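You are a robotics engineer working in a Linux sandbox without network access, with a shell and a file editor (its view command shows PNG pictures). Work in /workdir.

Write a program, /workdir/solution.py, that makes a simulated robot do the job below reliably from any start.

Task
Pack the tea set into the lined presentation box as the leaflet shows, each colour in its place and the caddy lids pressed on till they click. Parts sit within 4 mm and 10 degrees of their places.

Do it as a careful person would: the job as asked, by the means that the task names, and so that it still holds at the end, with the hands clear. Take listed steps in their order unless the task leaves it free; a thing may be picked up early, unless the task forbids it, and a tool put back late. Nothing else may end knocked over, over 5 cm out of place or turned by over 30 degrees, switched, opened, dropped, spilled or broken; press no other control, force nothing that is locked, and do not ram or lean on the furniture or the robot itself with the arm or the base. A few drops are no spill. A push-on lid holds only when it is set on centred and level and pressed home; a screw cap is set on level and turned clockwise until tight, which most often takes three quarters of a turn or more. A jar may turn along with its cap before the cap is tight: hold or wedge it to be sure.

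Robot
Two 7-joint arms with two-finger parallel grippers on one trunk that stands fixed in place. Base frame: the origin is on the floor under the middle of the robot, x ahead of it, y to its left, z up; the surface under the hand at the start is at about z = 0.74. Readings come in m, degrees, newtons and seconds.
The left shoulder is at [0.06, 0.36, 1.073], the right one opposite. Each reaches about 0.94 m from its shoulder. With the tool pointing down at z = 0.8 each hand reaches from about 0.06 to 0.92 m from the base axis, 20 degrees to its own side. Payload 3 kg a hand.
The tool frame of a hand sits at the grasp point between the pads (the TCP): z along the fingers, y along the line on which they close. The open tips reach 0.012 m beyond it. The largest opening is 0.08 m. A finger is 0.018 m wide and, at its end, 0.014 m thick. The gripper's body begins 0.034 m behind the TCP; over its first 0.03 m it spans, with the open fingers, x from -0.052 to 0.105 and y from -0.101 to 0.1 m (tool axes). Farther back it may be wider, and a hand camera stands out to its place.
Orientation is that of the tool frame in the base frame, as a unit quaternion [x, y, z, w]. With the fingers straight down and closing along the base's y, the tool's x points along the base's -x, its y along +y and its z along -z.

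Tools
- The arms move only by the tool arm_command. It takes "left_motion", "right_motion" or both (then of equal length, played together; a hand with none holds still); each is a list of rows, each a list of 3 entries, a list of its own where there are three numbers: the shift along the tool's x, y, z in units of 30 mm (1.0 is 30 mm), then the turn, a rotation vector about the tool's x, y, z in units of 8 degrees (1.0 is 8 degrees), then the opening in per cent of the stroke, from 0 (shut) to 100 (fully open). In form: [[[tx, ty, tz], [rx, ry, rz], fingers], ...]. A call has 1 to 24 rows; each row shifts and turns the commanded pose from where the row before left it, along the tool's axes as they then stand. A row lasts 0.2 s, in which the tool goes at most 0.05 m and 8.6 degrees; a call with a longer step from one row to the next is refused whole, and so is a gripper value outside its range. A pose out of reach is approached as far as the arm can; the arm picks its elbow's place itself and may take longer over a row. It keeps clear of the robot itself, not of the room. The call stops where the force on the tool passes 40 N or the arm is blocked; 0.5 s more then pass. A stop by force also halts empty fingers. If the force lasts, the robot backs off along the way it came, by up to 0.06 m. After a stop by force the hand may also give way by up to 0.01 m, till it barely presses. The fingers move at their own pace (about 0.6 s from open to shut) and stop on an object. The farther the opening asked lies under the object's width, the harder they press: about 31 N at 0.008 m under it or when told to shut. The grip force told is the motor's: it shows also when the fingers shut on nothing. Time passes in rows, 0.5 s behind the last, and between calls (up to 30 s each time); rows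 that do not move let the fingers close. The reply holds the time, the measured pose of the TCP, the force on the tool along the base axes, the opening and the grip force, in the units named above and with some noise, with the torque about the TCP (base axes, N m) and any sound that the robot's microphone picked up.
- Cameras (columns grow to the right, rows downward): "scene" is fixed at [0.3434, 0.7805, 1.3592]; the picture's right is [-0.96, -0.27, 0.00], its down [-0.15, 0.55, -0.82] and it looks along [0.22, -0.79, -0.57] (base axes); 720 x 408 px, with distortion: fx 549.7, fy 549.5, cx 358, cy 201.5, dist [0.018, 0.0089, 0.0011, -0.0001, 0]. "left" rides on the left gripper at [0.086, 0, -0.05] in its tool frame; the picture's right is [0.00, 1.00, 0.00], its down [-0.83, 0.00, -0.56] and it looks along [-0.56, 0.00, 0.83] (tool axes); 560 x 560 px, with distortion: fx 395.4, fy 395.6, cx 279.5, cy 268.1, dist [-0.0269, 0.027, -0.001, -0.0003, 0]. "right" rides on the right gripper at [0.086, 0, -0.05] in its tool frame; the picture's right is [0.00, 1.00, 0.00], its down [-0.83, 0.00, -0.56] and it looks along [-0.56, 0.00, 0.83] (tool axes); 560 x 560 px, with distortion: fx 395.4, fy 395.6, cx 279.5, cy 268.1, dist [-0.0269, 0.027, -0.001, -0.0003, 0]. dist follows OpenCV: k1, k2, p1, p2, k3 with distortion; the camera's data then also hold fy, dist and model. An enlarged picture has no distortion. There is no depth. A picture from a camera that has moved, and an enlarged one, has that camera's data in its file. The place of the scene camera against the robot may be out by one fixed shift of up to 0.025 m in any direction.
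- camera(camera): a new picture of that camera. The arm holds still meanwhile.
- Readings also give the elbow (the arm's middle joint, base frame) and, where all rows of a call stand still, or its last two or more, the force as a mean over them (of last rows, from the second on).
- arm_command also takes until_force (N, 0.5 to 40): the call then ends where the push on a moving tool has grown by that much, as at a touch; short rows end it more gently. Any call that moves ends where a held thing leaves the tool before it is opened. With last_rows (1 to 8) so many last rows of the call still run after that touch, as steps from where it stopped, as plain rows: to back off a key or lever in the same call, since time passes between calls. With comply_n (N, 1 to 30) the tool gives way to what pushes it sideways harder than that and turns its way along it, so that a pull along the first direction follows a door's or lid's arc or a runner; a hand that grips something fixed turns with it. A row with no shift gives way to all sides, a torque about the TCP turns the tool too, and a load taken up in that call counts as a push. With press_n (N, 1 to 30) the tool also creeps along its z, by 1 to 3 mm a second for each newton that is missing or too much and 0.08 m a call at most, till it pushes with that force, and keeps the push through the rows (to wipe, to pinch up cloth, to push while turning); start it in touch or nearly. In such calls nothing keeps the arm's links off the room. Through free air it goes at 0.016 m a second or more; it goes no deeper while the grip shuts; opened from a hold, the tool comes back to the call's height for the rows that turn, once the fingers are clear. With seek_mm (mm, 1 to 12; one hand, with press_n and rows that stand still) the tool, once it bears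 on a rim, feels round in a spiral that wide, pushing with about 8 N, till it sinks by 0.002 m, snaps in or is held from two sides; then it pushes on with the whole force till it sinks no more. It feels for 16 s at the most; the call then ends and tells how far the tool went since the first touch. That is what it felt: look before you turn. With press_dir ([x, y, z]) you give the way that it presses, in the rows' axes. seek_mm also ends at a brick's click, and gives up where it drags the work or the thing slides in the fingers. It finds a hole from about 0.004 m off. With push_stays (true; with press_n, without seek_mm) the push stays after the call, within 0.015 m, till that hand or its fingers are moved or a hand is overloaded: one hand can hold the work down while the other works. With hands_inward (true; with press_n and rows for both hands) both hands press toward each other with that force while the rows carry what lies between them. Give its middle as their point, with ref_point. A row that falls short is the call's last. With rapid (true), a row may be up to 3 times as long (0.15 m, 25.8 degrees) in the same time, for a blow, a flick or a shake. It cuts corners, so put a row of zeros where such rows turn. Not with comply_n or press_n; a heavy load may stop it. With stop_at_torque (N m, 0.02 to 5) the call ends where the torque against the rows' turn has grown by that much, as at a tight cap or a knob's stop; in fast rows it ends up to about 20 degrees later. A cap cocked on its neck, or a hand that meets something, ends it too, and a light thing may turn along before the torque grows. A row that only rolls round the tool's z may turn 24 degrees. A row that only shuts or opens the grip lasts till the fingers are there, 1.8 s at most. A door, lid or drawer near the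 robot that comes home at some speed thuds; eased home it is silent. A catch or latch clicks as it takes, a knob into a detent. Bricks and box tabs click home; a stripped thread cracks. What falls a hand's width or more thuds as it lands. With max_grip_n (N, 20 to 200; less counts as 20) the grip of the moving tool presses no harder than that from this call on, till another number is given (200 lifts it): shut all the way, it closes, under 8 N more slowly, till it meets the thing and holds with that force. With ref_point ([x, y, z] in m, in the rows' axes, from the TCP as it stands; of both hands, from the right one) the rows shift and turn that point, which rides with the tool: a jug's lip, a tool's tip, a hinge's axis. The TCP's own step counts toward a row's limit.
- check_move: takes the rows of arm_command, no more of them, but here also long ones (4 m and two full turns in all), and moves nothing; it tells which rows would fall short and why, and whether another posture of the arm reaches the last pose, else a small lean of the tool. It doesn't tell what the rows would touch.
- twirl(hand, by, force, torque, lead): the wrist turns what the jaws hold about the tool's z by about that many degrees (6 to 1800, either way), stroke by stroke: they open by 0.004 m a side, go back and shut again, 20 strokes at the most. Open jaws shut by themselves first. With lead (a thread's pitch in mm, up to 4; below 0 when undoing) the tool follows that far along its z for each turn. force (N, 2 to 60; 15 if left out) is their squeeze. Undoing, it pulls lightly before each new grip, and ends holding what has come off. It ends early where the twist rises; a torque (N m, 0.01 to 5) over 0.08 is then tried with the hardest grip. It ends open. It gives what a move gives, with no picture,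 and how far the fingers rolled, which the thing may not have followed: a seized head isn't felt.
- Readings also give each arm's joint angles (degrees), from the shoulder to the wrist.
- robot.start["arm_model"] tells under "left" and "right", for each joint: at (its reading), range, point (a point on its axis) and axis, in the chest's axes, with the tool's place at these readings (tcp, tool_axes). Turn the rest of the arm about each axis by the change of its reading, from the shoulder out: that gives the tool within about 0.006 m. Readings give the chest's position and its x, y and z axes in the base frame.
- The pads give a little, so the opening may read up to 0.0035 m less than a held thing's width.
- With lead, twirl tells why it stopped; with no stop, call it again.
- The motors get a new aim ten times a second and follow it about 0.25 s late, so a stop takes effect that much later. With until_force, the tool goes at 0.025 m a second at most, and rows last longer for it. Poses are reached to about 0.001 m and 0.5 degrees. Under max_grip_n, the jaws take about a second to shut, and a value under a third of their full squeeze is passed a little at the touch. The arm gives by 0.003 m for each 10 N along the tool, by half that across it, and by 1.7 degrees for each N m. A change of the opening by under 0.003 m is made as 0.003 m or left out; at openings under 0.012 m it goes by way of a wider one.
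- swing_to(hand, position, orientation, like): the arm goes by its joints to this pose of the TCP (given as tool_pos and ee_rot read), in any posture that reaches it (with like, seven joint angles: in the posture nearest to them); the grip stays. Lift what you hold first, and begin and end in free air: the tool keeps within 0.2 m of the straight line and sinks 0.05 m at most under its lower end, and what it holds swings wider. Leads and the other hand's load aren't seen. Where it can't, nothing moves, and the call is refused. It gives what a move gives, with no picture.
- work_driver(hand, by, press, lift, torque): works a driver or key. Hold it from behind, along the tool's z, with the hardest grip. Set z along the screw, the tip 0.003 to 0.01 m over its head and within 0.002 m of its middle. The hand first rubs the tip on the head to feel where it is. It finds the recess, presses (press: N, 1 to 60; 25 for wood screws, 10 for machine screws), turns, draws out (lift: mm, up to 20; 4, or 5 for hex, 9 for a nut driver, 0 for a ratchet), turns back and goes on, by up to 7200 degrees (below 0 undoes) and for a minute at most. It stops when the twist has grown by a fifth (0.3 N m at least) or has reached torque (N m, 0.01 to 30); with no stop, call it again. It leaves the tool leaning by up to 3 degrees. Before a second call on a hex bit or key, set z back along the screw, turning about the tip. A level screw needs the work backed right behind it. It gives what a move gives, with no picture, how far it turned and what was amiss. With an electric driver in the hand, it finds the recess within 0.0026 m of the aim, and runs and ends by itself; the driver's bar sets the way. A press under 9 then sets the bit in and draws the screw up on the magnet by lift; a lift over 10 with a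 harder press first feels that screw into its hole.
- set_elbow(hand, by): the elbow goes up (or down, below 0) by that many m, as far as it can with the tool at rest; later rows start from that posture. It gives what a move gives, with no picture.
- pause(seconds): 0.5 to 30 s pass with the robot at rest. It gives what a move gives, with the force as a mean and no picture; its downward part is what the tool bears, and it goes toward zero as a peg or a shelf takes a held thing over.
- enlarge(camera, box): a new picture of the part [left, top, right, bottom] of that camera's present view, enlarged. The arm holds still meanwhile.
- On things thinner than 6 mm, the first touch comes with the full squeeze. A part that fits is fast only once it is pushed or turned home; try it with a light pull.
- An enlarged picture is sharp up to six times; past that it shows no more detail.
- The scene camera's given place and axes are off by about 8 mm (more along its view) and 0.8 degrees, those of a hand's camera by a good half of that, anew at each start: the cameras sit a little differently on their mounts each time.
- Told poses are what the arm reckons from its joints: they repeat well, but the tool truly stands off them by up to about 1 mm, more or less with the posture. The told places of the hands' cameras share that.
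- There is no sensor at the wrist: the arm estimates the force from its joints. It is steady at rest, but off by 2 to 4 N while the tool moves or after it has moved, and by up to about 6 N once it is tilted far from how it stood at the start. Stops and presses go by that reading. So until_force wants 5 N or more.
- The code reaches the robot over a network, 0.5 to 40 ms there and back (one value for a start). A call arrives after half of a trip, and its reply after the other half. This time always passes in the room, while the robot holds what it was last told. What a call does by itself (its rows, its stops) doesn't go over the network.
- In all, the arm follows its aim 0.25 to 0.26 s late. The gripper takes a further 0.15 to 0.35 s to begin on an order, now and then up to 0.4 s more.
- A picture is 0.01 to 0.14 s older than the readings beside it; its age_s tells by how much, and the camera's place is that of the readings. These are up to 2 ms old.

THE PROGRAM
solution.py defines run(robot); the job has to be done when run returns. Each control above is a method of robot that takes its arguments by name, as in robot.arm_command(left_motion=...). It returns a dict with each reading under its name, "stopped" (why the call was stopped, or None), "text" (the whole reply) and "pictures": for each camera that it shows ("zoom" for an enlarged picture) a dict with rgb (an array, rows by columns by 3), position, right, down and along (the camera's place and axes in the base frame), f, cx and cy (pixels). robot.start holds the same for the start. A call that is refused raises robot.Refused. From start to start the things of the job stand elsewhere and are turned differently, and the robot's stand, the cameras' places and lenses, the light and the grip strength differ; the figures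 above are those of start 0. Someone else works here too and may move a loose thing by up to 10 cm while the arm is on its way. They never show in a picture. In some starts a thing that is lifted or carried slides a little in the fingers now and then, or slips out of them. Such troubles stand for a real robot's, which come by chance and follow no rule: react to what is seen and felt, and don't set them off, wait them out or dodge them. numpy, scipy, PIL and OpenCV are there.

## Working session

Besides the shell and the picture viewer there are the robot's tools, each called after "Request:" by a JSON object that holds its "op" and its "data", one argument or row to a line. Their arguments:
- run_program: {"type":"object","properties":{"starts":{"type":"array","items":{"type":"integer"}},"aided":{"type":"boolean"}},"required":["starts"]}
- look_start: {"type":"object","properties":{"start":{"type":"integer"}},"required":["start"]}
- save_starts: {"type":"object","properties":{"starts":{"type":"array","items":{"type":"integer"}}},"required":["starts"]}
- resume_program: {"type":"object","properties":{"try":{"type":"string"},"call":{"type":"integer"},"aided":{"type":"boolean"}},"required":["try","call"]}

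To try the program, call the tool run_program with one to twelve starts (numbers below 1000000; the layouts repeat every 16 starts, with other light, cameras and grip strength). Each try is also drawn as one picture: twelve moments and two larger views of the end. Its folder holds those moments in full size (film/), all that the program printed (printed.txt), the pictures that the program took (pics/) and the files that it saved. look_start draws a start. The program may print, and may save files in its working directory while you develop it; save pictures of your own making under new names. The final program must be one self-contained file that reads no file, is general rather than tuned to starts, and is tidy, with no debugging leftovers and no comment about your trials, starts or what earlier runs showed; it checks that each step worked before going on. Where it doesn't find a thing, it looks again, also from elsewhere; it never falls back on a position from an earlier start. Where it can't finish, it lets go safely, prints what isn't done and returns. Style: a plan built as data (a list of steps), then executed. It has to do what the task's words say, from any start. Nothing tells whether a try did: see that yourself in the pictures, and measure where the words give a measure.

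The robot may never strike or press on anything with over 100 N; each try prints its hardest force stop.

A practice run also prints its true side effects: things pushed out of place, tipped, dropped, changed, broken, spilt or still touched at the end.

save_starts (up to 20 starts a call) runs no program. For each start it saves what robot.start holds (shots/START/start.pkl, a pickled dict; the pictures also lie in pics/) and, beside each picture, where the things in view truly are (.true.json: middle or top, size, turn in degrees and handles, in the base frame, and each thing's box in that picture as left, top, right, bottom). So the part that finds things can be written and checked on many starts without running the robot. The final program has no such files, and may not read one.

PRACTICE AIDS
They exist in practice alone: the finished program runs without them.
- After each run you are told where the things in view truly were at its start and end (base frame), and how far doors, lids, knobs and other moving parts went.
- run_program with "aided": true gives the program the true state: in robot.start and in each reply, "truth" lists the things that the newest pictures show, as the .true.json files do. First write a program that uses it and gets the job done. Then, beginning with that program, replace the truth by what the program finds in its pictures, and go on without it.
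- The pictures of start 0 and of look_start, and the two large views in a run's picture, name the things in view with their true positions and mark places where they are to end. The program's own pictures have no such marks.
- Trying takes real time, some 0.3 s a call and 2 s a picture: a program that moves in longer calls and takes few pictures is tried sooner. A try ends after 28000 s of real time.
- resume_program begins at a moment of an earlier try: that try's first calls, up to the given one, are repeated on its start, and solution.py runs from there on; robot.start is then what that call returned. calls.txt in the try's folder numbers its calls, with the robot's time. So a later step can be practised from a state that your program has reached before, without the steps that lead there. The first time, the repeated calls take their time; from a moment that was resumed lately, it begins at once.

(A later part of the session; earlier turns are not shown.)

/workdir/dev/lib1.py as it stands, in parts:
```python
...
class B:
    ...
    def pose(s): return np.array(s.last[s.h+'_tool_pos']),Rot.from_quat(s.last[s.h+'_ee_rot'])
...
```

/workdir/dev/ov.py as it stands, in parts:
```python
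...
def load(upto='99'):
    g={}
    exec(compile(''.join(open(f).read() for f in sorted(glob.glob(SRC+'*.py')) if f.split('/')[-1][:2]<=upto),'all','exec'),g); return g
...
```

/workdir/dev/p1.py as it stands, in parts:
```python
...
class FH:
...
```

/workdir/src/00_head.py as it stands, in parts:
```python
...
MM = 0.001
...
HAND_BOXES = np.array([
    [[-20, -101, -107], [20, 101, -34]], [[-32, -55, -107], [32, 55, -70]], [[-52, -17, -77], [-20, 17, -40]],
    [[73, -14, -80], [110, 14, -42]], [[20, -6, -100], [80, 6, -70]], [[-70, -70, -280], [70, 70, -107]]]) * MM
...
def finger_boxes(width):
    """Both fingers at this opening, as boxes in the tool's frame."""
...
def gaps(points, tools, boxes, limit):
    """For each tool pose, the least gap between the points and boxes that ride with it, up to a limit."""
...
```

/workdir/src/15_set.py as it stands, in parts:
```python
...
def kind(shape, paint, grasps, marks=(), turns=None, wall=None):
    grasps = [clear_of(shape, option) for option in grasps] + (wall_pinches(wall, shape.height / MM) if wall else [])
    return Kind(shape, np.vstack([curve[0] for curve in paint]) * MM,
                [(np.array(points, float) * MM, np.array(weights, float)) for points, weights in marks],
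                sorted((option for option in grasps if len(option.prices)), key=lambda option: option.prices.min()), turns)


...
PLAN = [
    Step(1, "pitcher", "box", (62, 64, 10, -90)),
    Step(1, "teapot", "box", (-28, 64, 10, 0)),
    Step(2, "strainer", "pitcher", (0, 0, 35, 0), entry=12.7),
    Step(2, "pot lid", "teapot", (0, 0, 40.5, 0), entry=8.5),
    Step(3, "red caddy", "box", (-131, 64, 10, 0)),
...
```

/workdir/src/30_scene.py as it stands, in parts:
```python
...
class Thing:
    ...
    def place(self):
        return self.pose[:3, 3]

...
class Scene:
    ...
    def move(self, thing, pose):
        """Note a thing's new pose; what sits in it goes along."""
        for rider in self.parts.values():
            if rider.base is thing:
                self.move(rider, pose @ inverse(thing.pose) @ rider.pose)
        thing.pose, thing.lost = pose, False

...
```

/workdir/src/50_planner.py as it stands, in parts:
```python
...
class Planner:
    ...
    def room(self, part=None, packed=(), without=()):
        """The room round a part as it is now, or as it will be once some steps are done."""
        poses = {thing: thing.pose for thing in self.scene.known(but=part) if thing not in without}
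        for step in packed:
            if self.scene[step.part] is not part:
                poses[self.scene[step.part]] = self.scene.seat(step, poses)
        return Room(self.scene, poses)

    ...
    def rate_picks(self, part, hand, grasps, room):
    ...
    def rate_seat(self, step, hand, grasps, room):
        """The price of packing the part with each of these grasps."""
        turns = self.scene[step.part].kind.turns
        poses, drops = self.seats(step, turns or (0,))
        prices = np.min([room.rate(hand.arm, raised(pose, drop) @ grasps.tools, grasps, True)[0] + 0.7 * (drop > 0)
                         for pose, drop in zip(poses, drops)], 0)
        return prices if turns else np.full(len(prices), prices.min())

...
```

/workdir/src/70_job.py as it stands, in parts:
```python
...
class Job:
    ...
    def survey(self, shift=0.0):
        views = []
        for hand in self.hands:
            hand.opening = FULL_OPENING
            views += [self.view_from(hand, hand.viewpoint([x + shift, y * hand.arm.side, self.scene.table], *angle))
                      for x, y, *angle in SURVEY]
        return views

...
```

```bash
cd /workdir; cat dev/build.sh dev/debug.py; echo ------; cat dev/fv.py; echo ------; cat dev/sum.sh dev/lg.sh; echo -----; cat dev/p2.py; echo ----; cat dev/t10.py; ls runs | tail -30; nproc
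```

```text
#!/bin/bash
cd /workdir; cat src/*.py > solution.py; [ "$1" = debug ] && cat dev/debug.py >> solution.py; python3 -m py_compile solution.py && wc -l solution.py


# ======== dev only ========
import pickle, time, traceback, functools
_log = open('log.txt', 'w', buffering=1); _state = {'t': 0, 'n': 0, 'pic': 0}; _snaps = []
def L(*a): print('%4d %6.1f' % (_state['n'], _state['t']), *a, file=_log)
def _r(v, k=1): return np.round(np.asarray(v, float), k).tolist()
def _d(a, b):
    d = inverse(a) @ b
    return 'd%s r%s' % (_r(d[:3, 3] * 1e3), _r(np.degrees(Rotation.from_matrix(d[:3, :3]).as_rotvec())))
class Recorder:
    def __init__(s, robot):
        s._r = robot; s.start = robot.start; s.Refused = robot.Refused; s._log = [('start', {}, s._slim(robot.start))]
    def _slim(s, r):
        r = dict(r)
        if r.get('pictures'): r['pictures'] = {c: {k: v for k, v in p.items() if k != 'rgb'} for c, p in r['pictures'].items()}
        return r
    def __getattr__(s, name):
        def f(**kw):
            _state['n'] += 1
            try: r = getattr(s._r, name)(**kw)
            except s.Refused as e:
                s._log.append((name, kw, {'refused': str(e)})); L('REFUSED', e); raise
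            s._log.append((name, kw, s._slim(r))); _state['t'] = r.get('t', _state['t']); _state['last'] = r
            if r.get('pictures'): _state['pic'] += 1
            extra = [l for l in r['text'].split('\n') if not l.startswith(('left_', 'right_', 'chest', 't:', 'taken', 'stops so far')) and 'allow a turn' not in l and 'as much as was asked' not in l]
            if extra: L('   TEXT', ' | '.join(extra)[:400])
            return r
        return f
def _wrap(owner, name, after):
    f = getattr(owner, name) if owner else globals()[name]
    def g(*a, **k):
        t = time.process_time(); r = f(*a, **k); after(r, time.process_time() - t, *a, **k); return r
    setattr(owner, name, g) if owner else globals().__setitem__(name, g)
def _pick(tag):
    def after(p, dt, s, *a):
        if p: L(tag, p.step.part, p.hand.name, 'direct' if p.direct else 'RELAY', 'price %.1f' % p.price, _r(p.tool[:3, 3], 3), _r(p.hand.arm.stance(p.tool)[3:], 0), 'open %.1f' % (p.opening * 1e3), 'rough' * p.grasps.rough, '%.1fs' % dt)
    return after
_wrap(Planner, 'choose', _pick('== CHOOSE')); _wrap(Planner, 'early', _pick('== EARLY')); _wrap(Job, 'approach', _pick('  final'))
_wrap(Planner, 'seat', lambda p, dt, *a: L('  seat', p and 'price %.1f open %.1f drop %.1f' % (p.price, p.opening * 1e3, p.drop * 1e3)))
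def _played(r, dt, h, poses, **k):
    R = _state['last']
    L('    %s %s n%d' % (h.name[0], 'feel' if k else 'move', len(poses)), 'STOP' * r, 'z %.1f' % ((h.tool[2, 3] - .74) * 1e3), 'err', _r((h.tool[:3, 3] - poses[-1][:3, 3]) * 1e3), '%.1fdeg' % np.degrees(Rotation.from_matrix((inverse(h.tool) @ poses[-1])[:3, :3]).magnitude()),
      'w %.1f' % (h.width * 1e3), 'F', R[h.name + '_ft_force'], 'q', _r(R[h.name + '_joint angles'], 0) if len(poses) > 8 and not k else '')
_wrap(Hand, 'play', _played)
def _looked(v, dt, h): v.index = _state['pic']; v.call = _state['n']; v.hand = h.name
_wrap(Hand, 'look', _looked)
_fit = fit
def fit(shape, pose, views, freedom, pivot=None, floor=0.0):
    m = _fit(shape, pose, views, freedom, pivot, floor)
    if _state.get('verbose'):
        name = next((k for k, v in globals().items() if isinstance(v, Kind) and v.shape is shape), '?')
        L('      fit', name, 'pic', [v.call for v in views][:3], 'score %.2f seen %.2f' % (m.score, m.seen), _d(pose, m.pose) if pivot is None else 'held ' + _d(frame(views[0].tool[:3, :3], pivot), m.pose @ inverse(pose) @ frame(views[0].tool[:3, :3], pivot)))
        _snaps.append(dict(name=name, pose=pose, out=m.pose, score=m.score, seen=m.seen, freedom=np.array(freedom, float), pivot=pivot, floor=floor, views=[(v.index, v.call, v.hand, v.tool, v.width, v.eye.mount, v.eye.wood, np.packbits(v.open) if len(views) == 1 else None) for v in views]))
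    return m
def _verbose(owner, name):
    f = getattr(owner, name)
    def g(*a, **k):
        was = _state.get('verbose'); _state['verbose'] = True
        try: return f(*a, **k)
        finally: _state['verbose'] = was
    setattr(owner, name, g)
for _n in ('remeasure', 'measure_box', 'measure_held', 'sits_right'): _verbose(Scene, _n)
_verbose(Job, 'sight_base')
def _stock(r, dt, s, *a):
    L('STOCK %.0fs' % dt, 'table', s.table, 'lost', [t.name for t in [s.leaflet, *s.parts.values()] if t.lost], 'box', _r(s.box.place, 4))
_wrap(Scene, 'take_stock', _stock); _wrap(Scene, 'review', _stock)
_init = Trouble.__init__
def _tinit(s, *a): _init(s, *a); L('!! TROUBLE', *a)
Trouble.__init__ = _tinit
_run = run
def run(robot):
    r = Recorder(robot); t = time.time()
    try: _run(r)
    except Exception: L(traceback.format_exc()); raise
    finally:
        L('END real %.0f cpu %.0f' % (time.time() - t, time.process_time())); pickle.dump(r._log, open('rec.pkl', 'wb')); pickle.dump(_snaps, open('fits.pkl', 'wb'))
------
"""view fits of a debug run:  fv.py run_dir call[:kind] ..."""
from ov import *; from mont import mont
G=load('70'); globals().update(G)
class Run:
    def __init__(s,d):
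        s.d=d if d.startswith('/') else '/workdir/runs/'+d; s.log=pickle.load(open(s.d+'/rec.pkl','rb')); s.fits=pickle.load(open(s.d+'/fits.pkl','rb'))
        s.files=sorted(f for f in glob.glob(s.d+'/pics/*.png') if not f.split('/')[-1].startswith('000'))
        s.files.sort(key=lambda f:int(f.split('/')[-1].split('_')[0]))
    def view(s,rec,masked=True):
        idx,call,hand,tool,width,mount,wood,op=rec
        p=dict(s.log[call][2]['pictures'][hand]); p['rgb']=cv2.imread(s.files[idx-1])[...,::-1].copy()
        e=Eye(); e.mount,e.wood,e.slack=mount,wood,1.5e-3; v=View(p,e,tool,width); v.call=call; v.hand=hand
        if op is not None and masked: v.open=np.unpackbits(op).reshape(v.open.shape)
        return v
    def truth(s,call): return s.log[call][2].get('truth')
def overlay(v,shape,pose,floor=0,size=420,scale=None,whole=False):
    c=v.project(pose[:3,3]+pose[:3,2]*shape.height/2); ext=2.5*max(shape.span,shape.height/1.6)*v.lens[0,0]/np.linalg.norm(v.origin-pose[:3,3])
    if whole or ext>560: c,ext=np.array([279.5,279.5]),560
    k=size/ext; M=np.array([[k,0,size/2-k*c[0]],[0,k,size/2-k*c[1]]])
    im=cv2.warpAffine((v.image*(0.65+0.35*v.open[...,None])).astype(np.uint8)[...,::-1],M,(size,size),flags=cv2.INTER_CUBIC)
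    for e in outlines(shape,pose,[v],0,floor):
        off,tr=e.nearest(1.0)
        for u,o,t in zip(e.pixels@M[:,:2].T+M[:,2],off,tr):
            cv2.circle(im,(int(u[0]*16),int(u[1]*16)),18,(0,255,0) if t*np.exp(-(o/1.5)**4)>.5 else (0,0,255),-1,cv2.LINE_AA,4)
    return im
if __name__=='__main__':
    R=Run(sys.argv[1]); ims=[]
    for a in sys.argv[2:]:
        call,*k=a.split(':'); F=[f for f in R.fits if f['views'] and any(v[1]==int(call) for v in f['views']) and (not k or f['name']==k[0])]
        for name in dict.fromkeys(f['name'] for f in F):
            f=max((f for f in F if f['name']==name),key=lambda f:f['score']); v=R.view([v for v in f['views'] if v[1]==int(call)][0])
            im=overlay(v,G[name].shape,f['out'],f['floor']); cv2.putText(im,'%s %s %.2f'%(call,name,f['score']),(4,14),0,.5,(255,255,255)); ims.append(im)
    mont(ims,4,1,'a.png')
------
#!/bin/bash
# summary of debug runs
for r in "$@"; do echo "== $r"; grep "TROUBLE\|TEXT\|RELAY\|EARLY\|END\|REFUSED\|Traceback\|Error\|STOCK.*lost \['" /workdir/runs/$r/log.txt | grep -v "heard: snap$\|final\|out of reach, approached as far as the arm can: row 1$" | cut -c1-${W:-170} | head -${N:-25}; done
#!/bin/bash
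# lg.sh run from to [grep -v pattern]
awk -v a=$2 -v b=$3 '$1>=a && $1<=b' /workdir/runs/$1/log.txt | grep -v "seat price\|${4:-zzzz}" | sed 's/ q $//; s/  */ /g; s/, /,/g; s/r\[-*0.0,-*0.0,-*0.0\]//' | cut -c1-${W:-170}
-----
"""offline planner on the surveys of debug runs: p2.py verbosity run..."""
from ov import *
import p1, t10, time
for r in sys.argv[2:]:
    S0,V=t10.survey(r)
    S=p1.Scene(); S.clutter=S0.clutter; S.taken=S0.taken; S.table=S0.table
    for a,b in zip([S.box,S.leaflet,S.rack,*S.parts.values()],[S0.box,S0.leaflet,S0.rack,*S0.parts.values()]):
        if not b.lost: S.move(a,b.pose)
    t=time.time(); out,w,n=p1.simulate(S,int(sys.argv[1])); print(r,'clutter',len(S.clutter),'moves',n,'worst %.1f'%w,'%.0fs'%(time.time()-t)); print('\n'.join(out),flush=True)
----
"""survey of a debug run -> pickled scene + views;  t10.py run ..."""
from ov import *; from data import *
G=load('30'); globals().update(G)
def survey(run,n=None):
    n=n or (14 if run<"019" else 18); P=pics("/workdir/runs/"+run)[:n]; eyes={h:Eye() for h in('left','right')}; V=[mkview(G,h,p,l,eyes[h]) for h,p,l in P]
    try:
        poses,ey,table=pickle.load(open('sv_%s.pkl'%run,'rb')); S=Scene(); S.table=table
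        for h in eyes: eyes[h].__dict__.update(ey[h])
        for v in V: v.place()
        for t in [S.box,S.leaflet,S.rack,*S.parts.values()]:
            if t.name in poses: S.move(t,poses[t.name])
        S.carve(V)
    except FileNotFoundError:
        S=Scene(); S.take_stock(V); pickle.dump(({x.name:x.pose for x in S.known()},{h:e.__dict__ for h,e in eyes.items()},S.table),open('sv_%s.pkl'%run,'wb'))
    return S,V
def heights(S,V,x=(.42,.92),y=(-.62,-.2),k=1.3e-3):
    ch=Chart((x[0],y[0]),(x[1],y[1]),k); F=[v.flatten(ch,S.table) for v in V if v.hand=='right']; f=np.array([np.where(s[...,None],a,np.nan) for a,s in F])
    import warnings; warnings.simplefilter('ignore'); im=np.nan_to_num(np.nanmedian(f,0)).astype(np.uint8)[...,::-1].copy()
    for p in S.clutter:
        z=p[2]-S.table
        if z>.03: cv2.circle(im,(int((p[1]-y[0])/k),int((p[0]-x[0])/k)),1,(255,0,0) if z<.07 else (0,255,0) if z<.115 else (0,255,255) if z<.16 else (0,0,255),-1)
    return im[::-1,::-1].copy()
if __name__=='__main__':
    from mont import mont
    ims=[]
    for r in sys.argv[1:]: S,V=survey(r); im=heights(S,V); cv2.putText(im,r[-2:],(4,14),0,.5,(255,255,255),2); ims.append(im)
    mont(ims,4,1,'a.png')
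018_start46
018_start47
018_start51
019_start39
019_start40
019_start41
019_start42
019_start43
019_start48
019_start49
019_start50
019_start52
019_start62
019_start63
019_start67
020_start67
021_start67
022_start67
023_start68
023_start69
023_start70
023_start71
023_start72
023_start73
023_start74
023_start75
023_start76
023_start77
023_start78
023_start83
2
```

```bash
cd /workdir; cat dev/p1.py; cat dev/ov.py | head -40; W=200 dev/sum.sh 023_start68 | head -20
```

```text
"""offline planner test on the surveyed scenes"""
from ov import *
import time
G=load('50'); globals().update(G)
class FH:
    def __init__(s,n): s.name=n; sg=1 if n=='left' else -1; s.arm=Arm((0.06,0.36*sg,1.073)); s.park=pose_of(np.array([.36,.48*sg,1.08,0,0,0])); s.tool=s.park; s.hold=None
    def effort(s,tools,stay=0):
        d=s.arm.stance(tools)-s.arm.stance(s.tool); return np.abs(d[...,3])/500+np.linalg.norm(d[...,:2],axis=-1)
def scene(s):
    poses,cl,tk=pickle.load(open('scene%d.pkl'%s,'rb')); S=Scene(); S.clutter=cl; S.taken=tk
    for t in [S.box,S.leaflet,S.rack,*S.parts.values()]: S.move(t,poses[t.name])
    S.table=S.box.place[2]; return S
def simulate(S,verbose=True):
    H=[FH('left'),FH('right')]; P=Planner(S,H); out=[]; worst=0; n=0
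    for stage in range(1,7):
        for it in range(16):
            todo=[st for st in PLAN if st.stage==stage and S[st.part].base is None and (st.base=='box' or S[st.base].base is not None)]
            if not todo: break
            t0=time.time(); pk=(P.early(stage) if stage<5 else None) or P.choose(todo); dt=time.time()-t0
            if not pk: out.append('  FAIL %s'%[t.part for t in todo]); worst=99; break
            h=pk.hand; part=S[pk.step.part]; note=''
            for o in H:
                if o is not h: o.tool=o.park
            try: r=P.room().route(h.arm,h.tool,raised(pk.tool,.07),finger_boxes(pk.opening),False)
            except Trouble: note+=' NOROUTE1'
            h.tool=pk.tool; hold=pk.hold
            put=P.seat(pk.step,h,pk.grasps,hold) if pk.direct else P.rest(pk.step,h,pk.grasps,hold,P.ideal(pk.step))
            if not put: out.append('  NOPUT %s'%part.name); worst=99; break
            tool=raised(put.pose,put.drop)@inverse(hold); L=apply(hold,part.shape.skin)
            try: r=P.room(part).route(h.arm,h.tool,raised(tool,.05),[*finger_boxes(pk.grasps.width),np.array([L.min(0),L.max(0)])],True); note+=' z%.0f'%((r[2][2]-S.table)*1e3)
            except Trouble: note+=' NOROUTE2'
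            a,b=h.arm.stance(pk.tool),h.arm.stance(tool); n+=1
            if verbose>1 or not pk.direct or pk.price>5 or 'NO' in note: out.append('  %-11s %s %s %.1f(put %.1f) pick %s h%.0f o%.0f%s | put %s o%.0f d%.0f%s %.1fs'%(part.name,h.name[0],'seat ' if pk.direct else 'RELAY',pk.price,put.price,a[3:].round().astype(int),-hold[:3,3]@hold[:3,2]*1e3,(pk.opening-pk.grasps.width)*1e3,' rough'*pk.grasps.rough,np.r_[b[:2]*1e3,b[3]].round().astype(int),(put.opening-pk.grasps.width)*1e3,put.drop*1e3,note,dt))
            worst=max(worst,pk.price); h.tool=raised(tool,.07); S.move(part,put.pose)
            if pk.direct: part.base=S[pk.step.base]
    return out,worst,n
if __name__=='__main__':
    for s in map(int,sys.argv[2:]):
        t=time.time(); out,w,n=simulate(scene(s),int(sys.argv[1])); print('layout',s,'moves',n,'worst %.1f'%w,'%.0fs'%(time.time()-t)); print('\n'.join(out),flush=True)
import sys,glob,pickle,json,cv2,numpy as np
SRC='/workdir/src/'
def load(upto='99'):
    g={}
    exec(compile(''.join(open(f).read() for f in sorted(glob.glob(SRC+'*.py')) if f.split('/')[-1][:2]<=upto),'all','exec'),g); return g
def mkview(G,h,p,last,eye):
    from scipy.spatial.transform import Rotation as Rot
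    tool=G['frame'](Rot.from_quat(last[h+'_ee_rot']).as_matrix(),last[h+'_tool_pos'])
    v=G['View'](p,eye,tool,last[h+'_grip_width']); v.hand=h; return v
def draw(G,v,items,scale=1,crop=None,col=(0,0,255)):
    im=cv2.resize(v.image.astype(np.uint8)[...,::-1],None,fx=scale,fy=scale,interpolation=cv2.INTER_CUBIC)
    for sh,pose in items:
        P,T=sh.outline(G['apply'](G['inverse'](pose),v.origin))
        for u in (v.project(G['apply'](pose,P))+0.5)*scale-0.5:
            if np.abs(u).max()<5000: cv2.circle(im,(int(u[0]*16),int(u[1]*16)),14,col,-1,cv2.LINE_AA,4)
    if crop is not None:
        c=(v.project(items[0][1][:3,3]+[0,0,items[0][0].height/2])*scale).astype(int); im=cv2.getRectSubPix(im,(crop,crop),(float(c[0]),float(c[1])))
    return im
== 023_start68
  38   50.2 == EARLY strainer right RELAY price 10.2 [0.84, -0.009, 0.764] [180.0, -27.0, 0.0] open 74.0  0.4s
  66  131.5 == CHOOSE pitcher left RELAY price 6.5 [0.846, 0.097, 0.781] [-27.0, 14.0, 0.0] open 68.0  0.6s
 125  250.7 == CHOOSE red caddy right RELAY price 4.5 [0.701, -0.243, 0.782] [0.0, -0.0, 0.0] open 64.0  0.1s
 155  315.5    TEXT stopped in row 12 (right hand): the force on the tool passed its limit at 40 N (the readings are from after the stop); the commanded pose is now the measured one
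 155  315.5 !! TROUBLE the hand met something on its way
 163  328.6    TEXT right hand out of reach, approached as far as the arm can: row 4 (row 4: the arm is stretched; short by 0.011 m and 0.0 degrees)
 164  329.3    TEXT right hand out of reach, approached as far as the arm can: row 1 (row 1: the arm is stretched; short by 0.01 m and 0.0 degrees)
 164  329.3 !! TROUBLE the hand did not get to where it was sent
 167  331.1    TEXT right hand out of reach, approached as far as the arm can: row 1 (row 1: the arm is stretched; short by 0.017 m and 0.0 degrees)
 167  331.1 !! TROUBLE the hand did not get to where it was sent
 170  333.0    TEXT right hand out of reach, approached as far as the arm can: row 1 (row 1: the arm is stretched; short by 0.032 m and 0.0 degrees)
 170  333.0 !! TROUBLE the hand did not get to where it was sent
 173  334.8    TEXT right hand out of reach, approached as far as the arm can: row 1 (row 1: the arm is stretched; short by 0.022 m and 0.0 degrees)
 173  334.8 !! TROUBLE the hand did not get to where it was sent
 175  339.3    TEXT heard: thud
 175  339.3 !! TROUBLE the green caddy slipped out of the fingers
 182  353.7 STOCK 1s table 0.74 lost ['green caddy'] box [0.6802, 0.0497, 0.7401]
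 221  405.2 STOCK 5s table 0.74 lost ['green caddy'] box [0.6802, 0.0505, 0.7403]
 221  405.2 !! TROUBLE the green caddy was not found
```

```bash
cd /workdir; W=200 dev/lg.sh 023_start68 143 160 fit; export OMP_NUM_THREADS=1 OPENBLAS_NUM_THREADS=1; cd dev; python3 t10.py 023_start68 023_start78 023_start70 023_start76
```

```text
 143 290.9 l feel n10 z 67.8 err [-0.6,0.4,-0.2] 0.2deg w 63.7 F [0.1,0.6,-0.4]
 144 293.4 l feel n10 z 41.6 err [0.7,0.1,-0.4] 0.5deg w 63.7 F [2.9,-0.5,2.4]
 145 295.1 l move n1 z 41.6 err [0.0,0.0,0.0] 0.0deg w 45.5 F [3.1,-0.8,2.4]
 146 296.6 l move n5 z 70.9 err [-0.5,0.2,-0.7] 0.0deg w 45.5 F [-0.7,-0.2,-0.3]
 147 300.4 l move n16 z 95.9 err [0.2,0.6,1.6] 0.2deg w 45.5 F [-0.3,-0.2,-1.1] q [-0.0,46.0,18.0,87.0,-18.0,49.0,84.0]
 149 302.4 l feel n6 z 71.1 err [-0.5,-0.7,-0.7] 0.3deg w 45.5 F [0.1,-0.5,0.5]
 150 305.3 l feel n12 z 51.9 err [-0.1,0.5,2.6] 0.2deg w 45.5 F [-1.4,-1.5,2.2]
 151 306.4 l move n1 z 49.8 err [0.2,0.0,-2.1] 0.0deg w 52.5 F [0.3,0.9,-0.5]
 152 308.6 l move n8 z 120.2 err [-0.5,-0.1,0.4] 0.0deg w 52.5 F [1.3,1.2,-0.1]
 153 308.6 == CHOOSE green caddy right direct price 6.9 [0.811,-0.314,0.784] [30.0,-14.0,-0.0] open 64.0 0.3s
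 154 312.4 l move n14 z 341.3 err [0.1,-0.6,1.3] 0.3deg w 52.5 F [0.5,-1.2,-0.5] q [-26.0,-39.0,7.0,153.0,4.0,66.0,-23.0]
 155 315.5 TEXT stopped in row 12 (right hand): the force on the tool passed its limit at 40 N (the readings are from after the stop); the commanded pose is now the measured one
 155 315.5 r move n14 STOP z 144.2 err [-56.1,-22.3,30.4] 4.7deg w 64.5 F [-1.5,0.3,1.9] q [8.0,45.0,-6.0,77.0,-1.0,70.0,-22.0]
 155 315.5 !! TROUBLE the hand met something on its way
 155 315.5 == CHOOSE green caddy right direct price 6.4 [0.811,-0.314,0.784] [30.0,-14.0,-0.0] open 64.0 0.2s
 156 317.1 r move n4 z 114.5 err [-0.4,-0.3,0.7] 0.4deg w 64.5 F [-1.4,0.6,1.5]
 157 317.1 final green caddy right direct price 5.6 [0.811,-0.312,0.784] [30.0,-14.0,-0.0] open 56.0 0.3s
 158 318.4 r move n1 z 114.5 err [0.0,0.0,0.0] 0.0deg w 56.4 F [-1.4,0.6,1.6]
 159 321.1 r feel n10 z 69.8 err [-0.0,0.1,-0.0] 0.2deg w 56.4 F [-0.7,1.6,0.7]
 160 323.6 r feel n10 z 44.0 err [-0.0,0.3,0.2] 0.4deg w 56.4 F [-0.9,0.6,3.9]
```

View /workdir/dev/a.png

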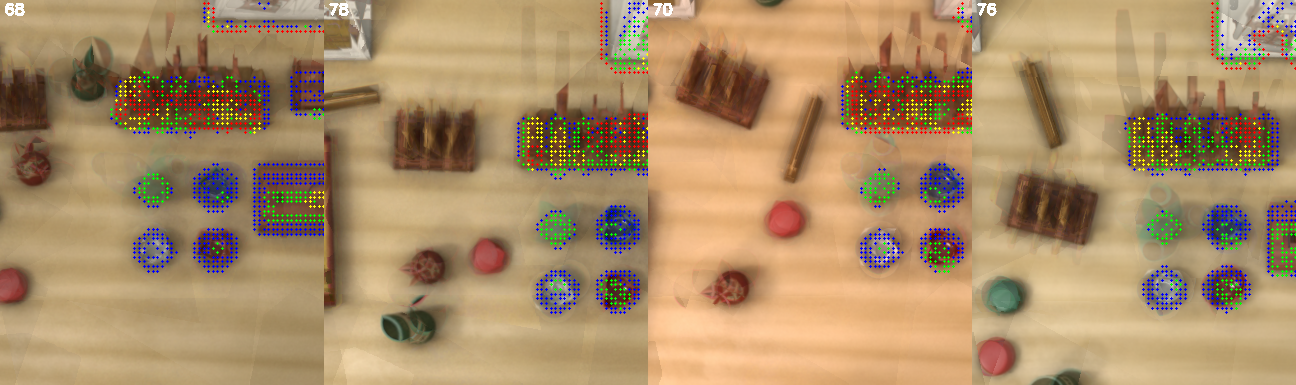

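```bash
cd /workdir; python3 - <<'E'
import cv2,glob,numpy as np
fs=sorted(glob.glob('runs/023_start68/pics/*right*.png'))
print(fs[:12])
ims=[cv2.imread(f) for f in (fs[3],fs[7],fs[8],fs[9])]
cv2.imwrite('dev/a.png',np.vstack([np.hstack(ims[:2]),np.hstack(ims[2:])]))
E
```

```text
['runs/023_start68/pics/000_right.png', 'runs/023_start68/pics/026_right.png', 'runs/023_start68/pics/029_right.png', 'runs/023_start68/pics/031_right.png', 'runs/023_start68/pics/033_right.png', 'runs/023_start68/pics/036_right.png', 'runs/023_start68/pics/038_right.png', 'runs/023_start68/pics/041_right.png', 'runs/023_start68/pics/043_right.png', 'runs/023_start68/pics/046_right.png', 'runs/023_start68/pics/049_right.png', 'runs/023_start68/pics/055_right.png']
```

View /workdir/dev/a.png

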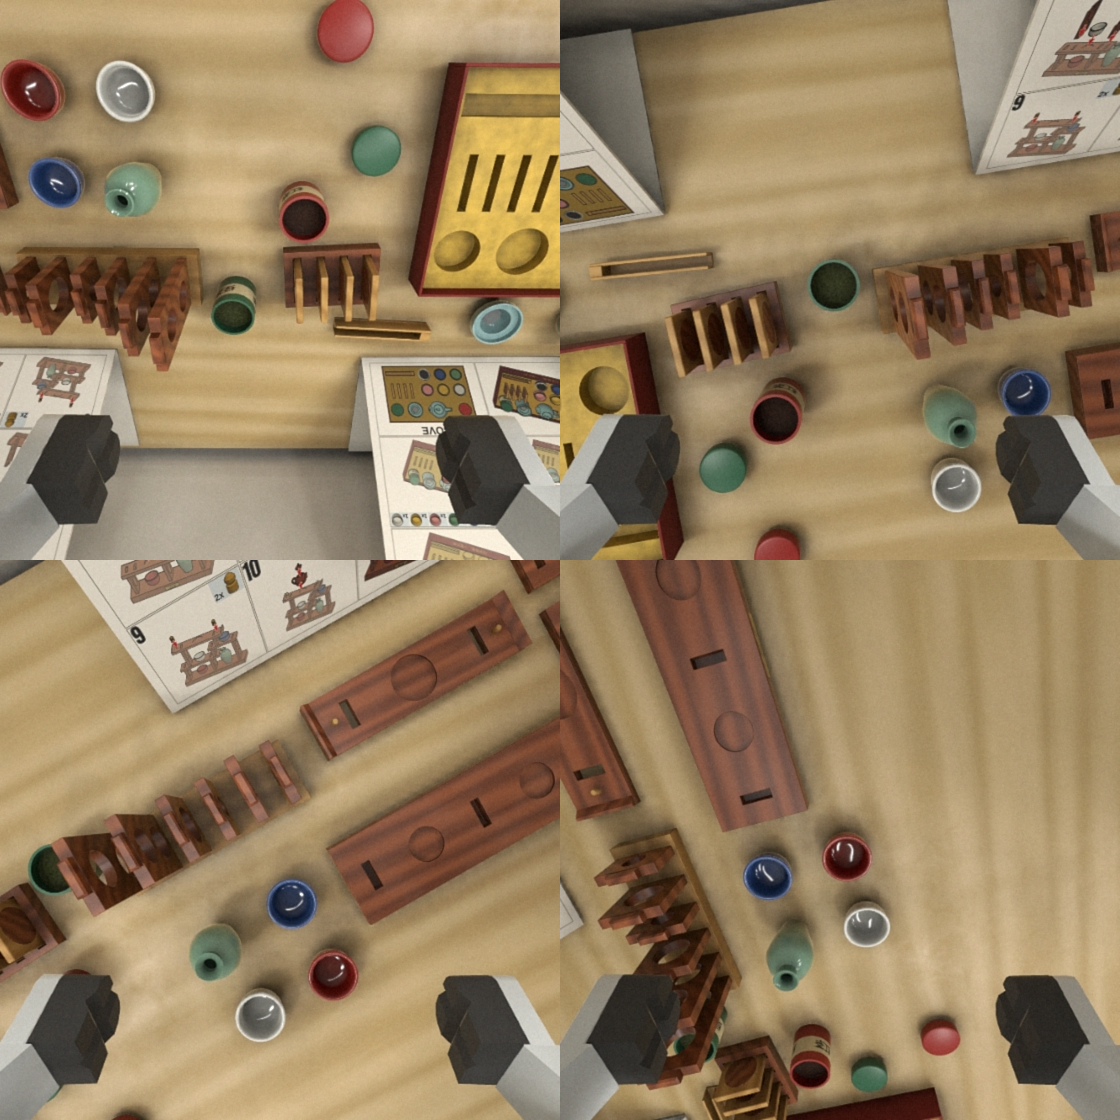

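```bash
cd /workdir; export OMP_NUM_THREADS=1 OPENBLAS_NUM_THREADS=1; grep "CHOOSE.*coaster\|TROUBLE" runs/023_start78/log.txt | cut -c1-150 | head -12; ls dev/sv_*.pkl | wc -l; ls -d runs/01[89]* runs/023* | sed 's/.*start//' | awk '{printf "%s(%d) ", $1, $1%16}'; cat > dev/c1.py <<'E'
from ov import *
import p1, t10
from p1 import *
def mk(r):
    S0,V=t10.survey(r)
    S=p1.Scene(); S.clutter=S0.clutter; S.taken=S0.taken; S.table=S0.table
    for a,b in zip([S.box,S.leaflet,S.rack,*S.parts.values()],[S0.box,S0.leaflet,S0.rack,*S0.parts.values()]):
        if not b.lost: S.move(a,b.pose)
    return S
if __name__=='__main__':
  for r in sys.argv[1:]:
    S=mk(r); H=[FH('left'),FH('right')]; P=Planner(S,H)
    for st in PLAN[:15]: S.move(S[st.part],S.seat(st)); S[st.part].base=S[st.base]
    print(r)
    for st in PLAN[15:]:
        c=S[st.part]; room=P.room(c); out=[]
        for w in (7,54):
            best=(np.inf,0); seat=np.inf
            for g in c.kind.grasps:
                if abs(g.width-w*MM)<1e-6:
                    for h in H:
                        pr,op=P.rate_picks(c,h,g,room); k=pr.argmin()
                        if pr[k]<best[0]: best=(pr[k],gaps(room.clutter,(c.pose@g.tools)[k:k+1],[*HAND_BOXES,*finger_boxes(op[k])],.03)[0])
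                        seat=min(seat,P.rate_seat(st,h,g,room).min())
            out.append('w%d pick %.1f (clutter %.0f) seat %.1f'%(w,best[0],best[1]*1e3,seat))
        print('  ',st.part,c.place[:2].round(3),' | '.join(out))
E
cd dev; python3 c1.py 023_start78 023_start68 023_start76
```

```text
 257  505.0 == CHOOSE coaster 2 right direct price 6.0 [0.732, -0.355, 0.795] [-92.0, -0.0, 0.0] open 70.0  3.3s
 272  541.2 == CHOOSE coaster 3 right direct price 6.4 [0.733, -0.331, 0.797] [178.0, -0.0, 0.0] open 10.6  2.9s
 288  572.6 == CHOOSE coaster 4 right direct price 2.3 [0.734, -0.305, 0.797] [178.0, -0.0, 0.0] open 17.0  3.2s
 326  650.5 == CHOOSE coaster 1 right direct price 17.4 [0.731, -0.38, 0.797] [178.0, -0.0, 0.0] open 17.0  0.2s
 329  657.6 !! TROUBLE the coaster 1 could not be gripped
 336  671.4 == CHOOSE coaster 1 right direct price 17.3 [0.732, -0.38, 0.797] [-2.0, -0.0, 0.0] open 17.0  0.2s
 340  682.1 !! TROUBLE the coaster 1 could not be gripped
 346  690.9 == CHOOSE coaster 1 right direct price 19.5 [0.731, -0.381, 0.8] [-2.0, -27.0, -0.0] open 17.0  0.2s
 350  702.5 !! TROUBLE the coaster 1 could not be gripped
 356  711.2 == CHOOSE coaster 1 right direct price 21.0 [0.731, -0.38, 0.797] [179.0, -0.0, 0.0] open 17.0  0.3s
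 359  716.4 !! TROUBLE the coaster 1 could not be gripped
 366  730.2 == CHOOSE coaster 1 right direct price 21.3 [0.731, -0.38, 0.797] [-2.0, -0.0, 0.0] open 17.0  0.3s
13
29(13) 32(0) 33(1) 34(2) 36(4) 37(5) 38(6) 44(12) 45(13) 46(14) 47(15) 51(3) 39(7) 40(8) 41(9) 42(10) 43(11) 48(0) 49(1) 50(2) 52(4) 62(14) 63(15) 67(3) 68(4) 69(5) 70(6) 71(7) 72(8) 73(9) 74(10) 75(11) 76(12) 77(13) 78(14) 83(3) 023_start78
   coaster 1 [ 0.731 -0.38 ] w7 pick 20.3 (clutter -17) seat 0.0 | w54 pick 4.6 (clutter 13) seat 5.0
   coaster 2 [ 0.732 -0.355] w7 pick 8.0 (clutter 1) seat 0.0 | w54 pick 4.6 (clutter 30) seat 0.8
   coaster 3 [ 0.733 -0.331] w7 pick 5.2 (clutter 21) seat 0.0 | w54 pick 4.6 (clutter 17) seat 1.0
   coaster 4 [ 0.734 -0.305] w7 pick 4.4 (clutter 30) seat 0.0 | w54 pick 4.6 (clutter 30) seat 2.8
023_start68
   coaster 1 [ 0.785 -0.245] w7 pick 7.7 (clutter 3) seat 0.0 | w54 pick 4.7 (clutter 30) seat 5.0
   coaster 2 [ 0.784 -0.22 ] w7 pick 5.4 (clutter 22) seat 0.0 | w54 pick 4.7 (clutter 13) seat 0.8
   coaster 3 [ 0.782 -0.195] w7 pick 5.4 (clutter 30) seat 0.0 | w54 pick 4.7 (clutter 30) seat 0.5
   coaster 4 [ 0.781 -0.17 ] w7 pick 5.0 (clutter 30) seat 0.0 | w54 pick 4.7 (clutter 30) seat 2.3
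023_start76
   coaster 1 [ 0.638 -0.34 ] w7 pick 7.1 (clutter 6) seat 0.0 | w54 pick 5.1 (clutter 12) seat 5.0
   coaster 2 [ 0.644 -0.316] w7 pick 4.9 (clutter 13) seat 0.0 | w54 pick 4.9 (clutter 9) seat 0.8
   coaster 3 [ 0.65  -0.291] w7 pick 5.2 (clutter 30) seat 0.0 | w54 pick 4.5 (clutter 28) seat 0.8
   coaster 4 [ 0.656 -0.267] w7 pick 5.2 (clutter 30) seat 0.0 | w54 pick 4.5 (clutter 30) seat 2.5
```

```bash
cd /workdir; W=200 dev/lg.sh 023_start68 161 176 fit; python3 - <<'E'
import pickle
L=pickle.load(open('runs/023_start68/rec.pkl','rb'))
for k in (163,164,167): 
    n,kw,r=L[k]; print(k,len(kw['right_motion']),[ [round(x,2) for x in row[0]] for row in kw['right_motion'][:5]], r['right_tool_pos'],r['stopped'], list(r.keys()) if k==163 else '')
print(L[162][2]['right_tool_pos'] if 'right_tool_pos' in L[162][2] else L[162][0])
E
```

```text
 161 325.2 r move n1 z 44.1 err [0.1,0.1,0.1] 0.0deg w 45.2 F [-0.7,0.6,3.9]
 162 326.8 r move n5 z 73.7 err [0.4,0.5,-0.4] 0.0deg w 45.2 F [-1.2,2.1,0.7]
 163 328.6 TEXT right hand out of reach,approached as far as the arm can: row 4 (row 4: the arm is stretched; short by 0.011 m and 0.0 degrees)
 164 329.3 TEXT right hand out of reach,approached as far as the arm can: row 1 (row 1: the arm is stretched; short by 0.01 m and 0.0 degrees)
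 164 329.3 r move n33 z 224.6 err [67.4,-248.6,128.7] 99.8deg w 45.2 F [0.2,0.7,-0.1] q [6.0,68.0,-7.0,25.0,0.0,100.0,-28.0]
 164 329.3 !! TROUBLE the hand did not get to where it was sent
 166 330.3 TEXT right hand out of reach,approached as far as the arm can: row 1
 167 331.1 TEXT right hand out of reach,approached as far as the arm can: row 1 (row 1: the arm is stretched; short by 0.017 m and 0.0 degrees)
 167 331.1 r move n23 z 231.8 err [344.3,-242.1,138.3] 0.9deg w 45.2 F [-1.6,1.1,-0.3] q [6.0,66.0,-8.0,27.0,1.0,100.0,-28.0]
 167 331.1 !! TROUBLE the hand did not get to where it was sent
 169 332.0 TEXT right hand out of reach,approached as far as the arm can: row 1
 170 333.0 TEXT right hand out of reach,approached as far as the arm can: row 1 (row 1: the arm is stretched; short by 0.032 m and 0.0 degrees)
 170 333.0 r move n22 z 242.4 err [342.9,-241.5,149.1] 0.9deg w 45.2 F [0.8,1.2,-1.1] q [6.0,65.0,-8.0,27.0,1.0,100.0,-28.0]
 170 333.0 !! TROUBLE the hand did not get to where it was sent
 172 334.0 TEXT right hand out of reach,approached as far as the arm can: row 1
 173 334.8 TEXT right hand out of reach,approached as far as the arm can: row 1 (row 1: the arm is stretched; short by 0.022 m and 0.0 degrees)
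 173 334.8 r move n22 z 252.0 err [341.1,-242.1,158.7] 0.9deg w 45.2 F [0.6,-0.4,1.2] q [6.0,65.0,-8.0,25.0,1.0,102.0,-28.0]
 173 334.8 !! TROUBLE the hand did not get to where it was sent
 173 334.8 == CHOOSE green caddy right direct price 6.1 [0.811,-0.312,0.784] [30.0,-14.0,-0.0] open 56.0 0.2s
 174 335.9 TEXT right hand out of reach,approached as far as the arm can: row 1
 175 339.3 TEXT heard: thud
 175 339.3 !! TROUBLE the green caddy slipped out of the fingers
 176 343.8 r move n19 z 244.4 err [-0.1,0.5,1.1] 0.2deg w 80.1 F [-1.5,-0.5,-0.6] q [8.0,48.0,-3.0,59.0,-15.0,81.0,-65.0]
163 24 [[0.33, 0.01, -1.3], [0.33, 0.01, -1.3], [0.33, 0.01, -1.3], [0.33, 0.01, -1.3], [0.33, 0.01, -1.3]] [0.8093, -0.3116, 0.9635] None ['stopped', 'text', 't', 'left_tool_pos', 'left_ee_rot', 'left_ft_force', 'left_ft_torque', 'left_grip_width', 'left_grip_force', 'left_joint angles', 'left_elbow', 'right_tool_pos', 'right_ee_rot', 'right_ft_force', 'right_ft_torque', 'right_grip_width', 'right_grip_force', 'right_joint angles', 'right_elbow', 'right hand out of reach, approached as far as the arm can', "right joints allow a turn about the tool's z of", 'chest position', 'chest axes', 'stops so far', 'pictures']
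164 9 [[0.29, -0.94, 0.07], [0.29, -0.94, 0.07], [0.0, 0.0, 0.0], [-0.36, 0.0, 1.45], [-0.36, 0.0, 1.45]] [0.8116, -0.3299, 0.9646] None 
167 23 [[0.2, 0.0, -0.82], [0.2, 0.0, -0.82], [0.0, 0.0, 0.0], [1.04, 0.56, 0.26], [1.04, 0.56, 0.26]] [0.8102, -0.331, 0.9718] None 
[0.8117, -0.3111, 0.8137]
```

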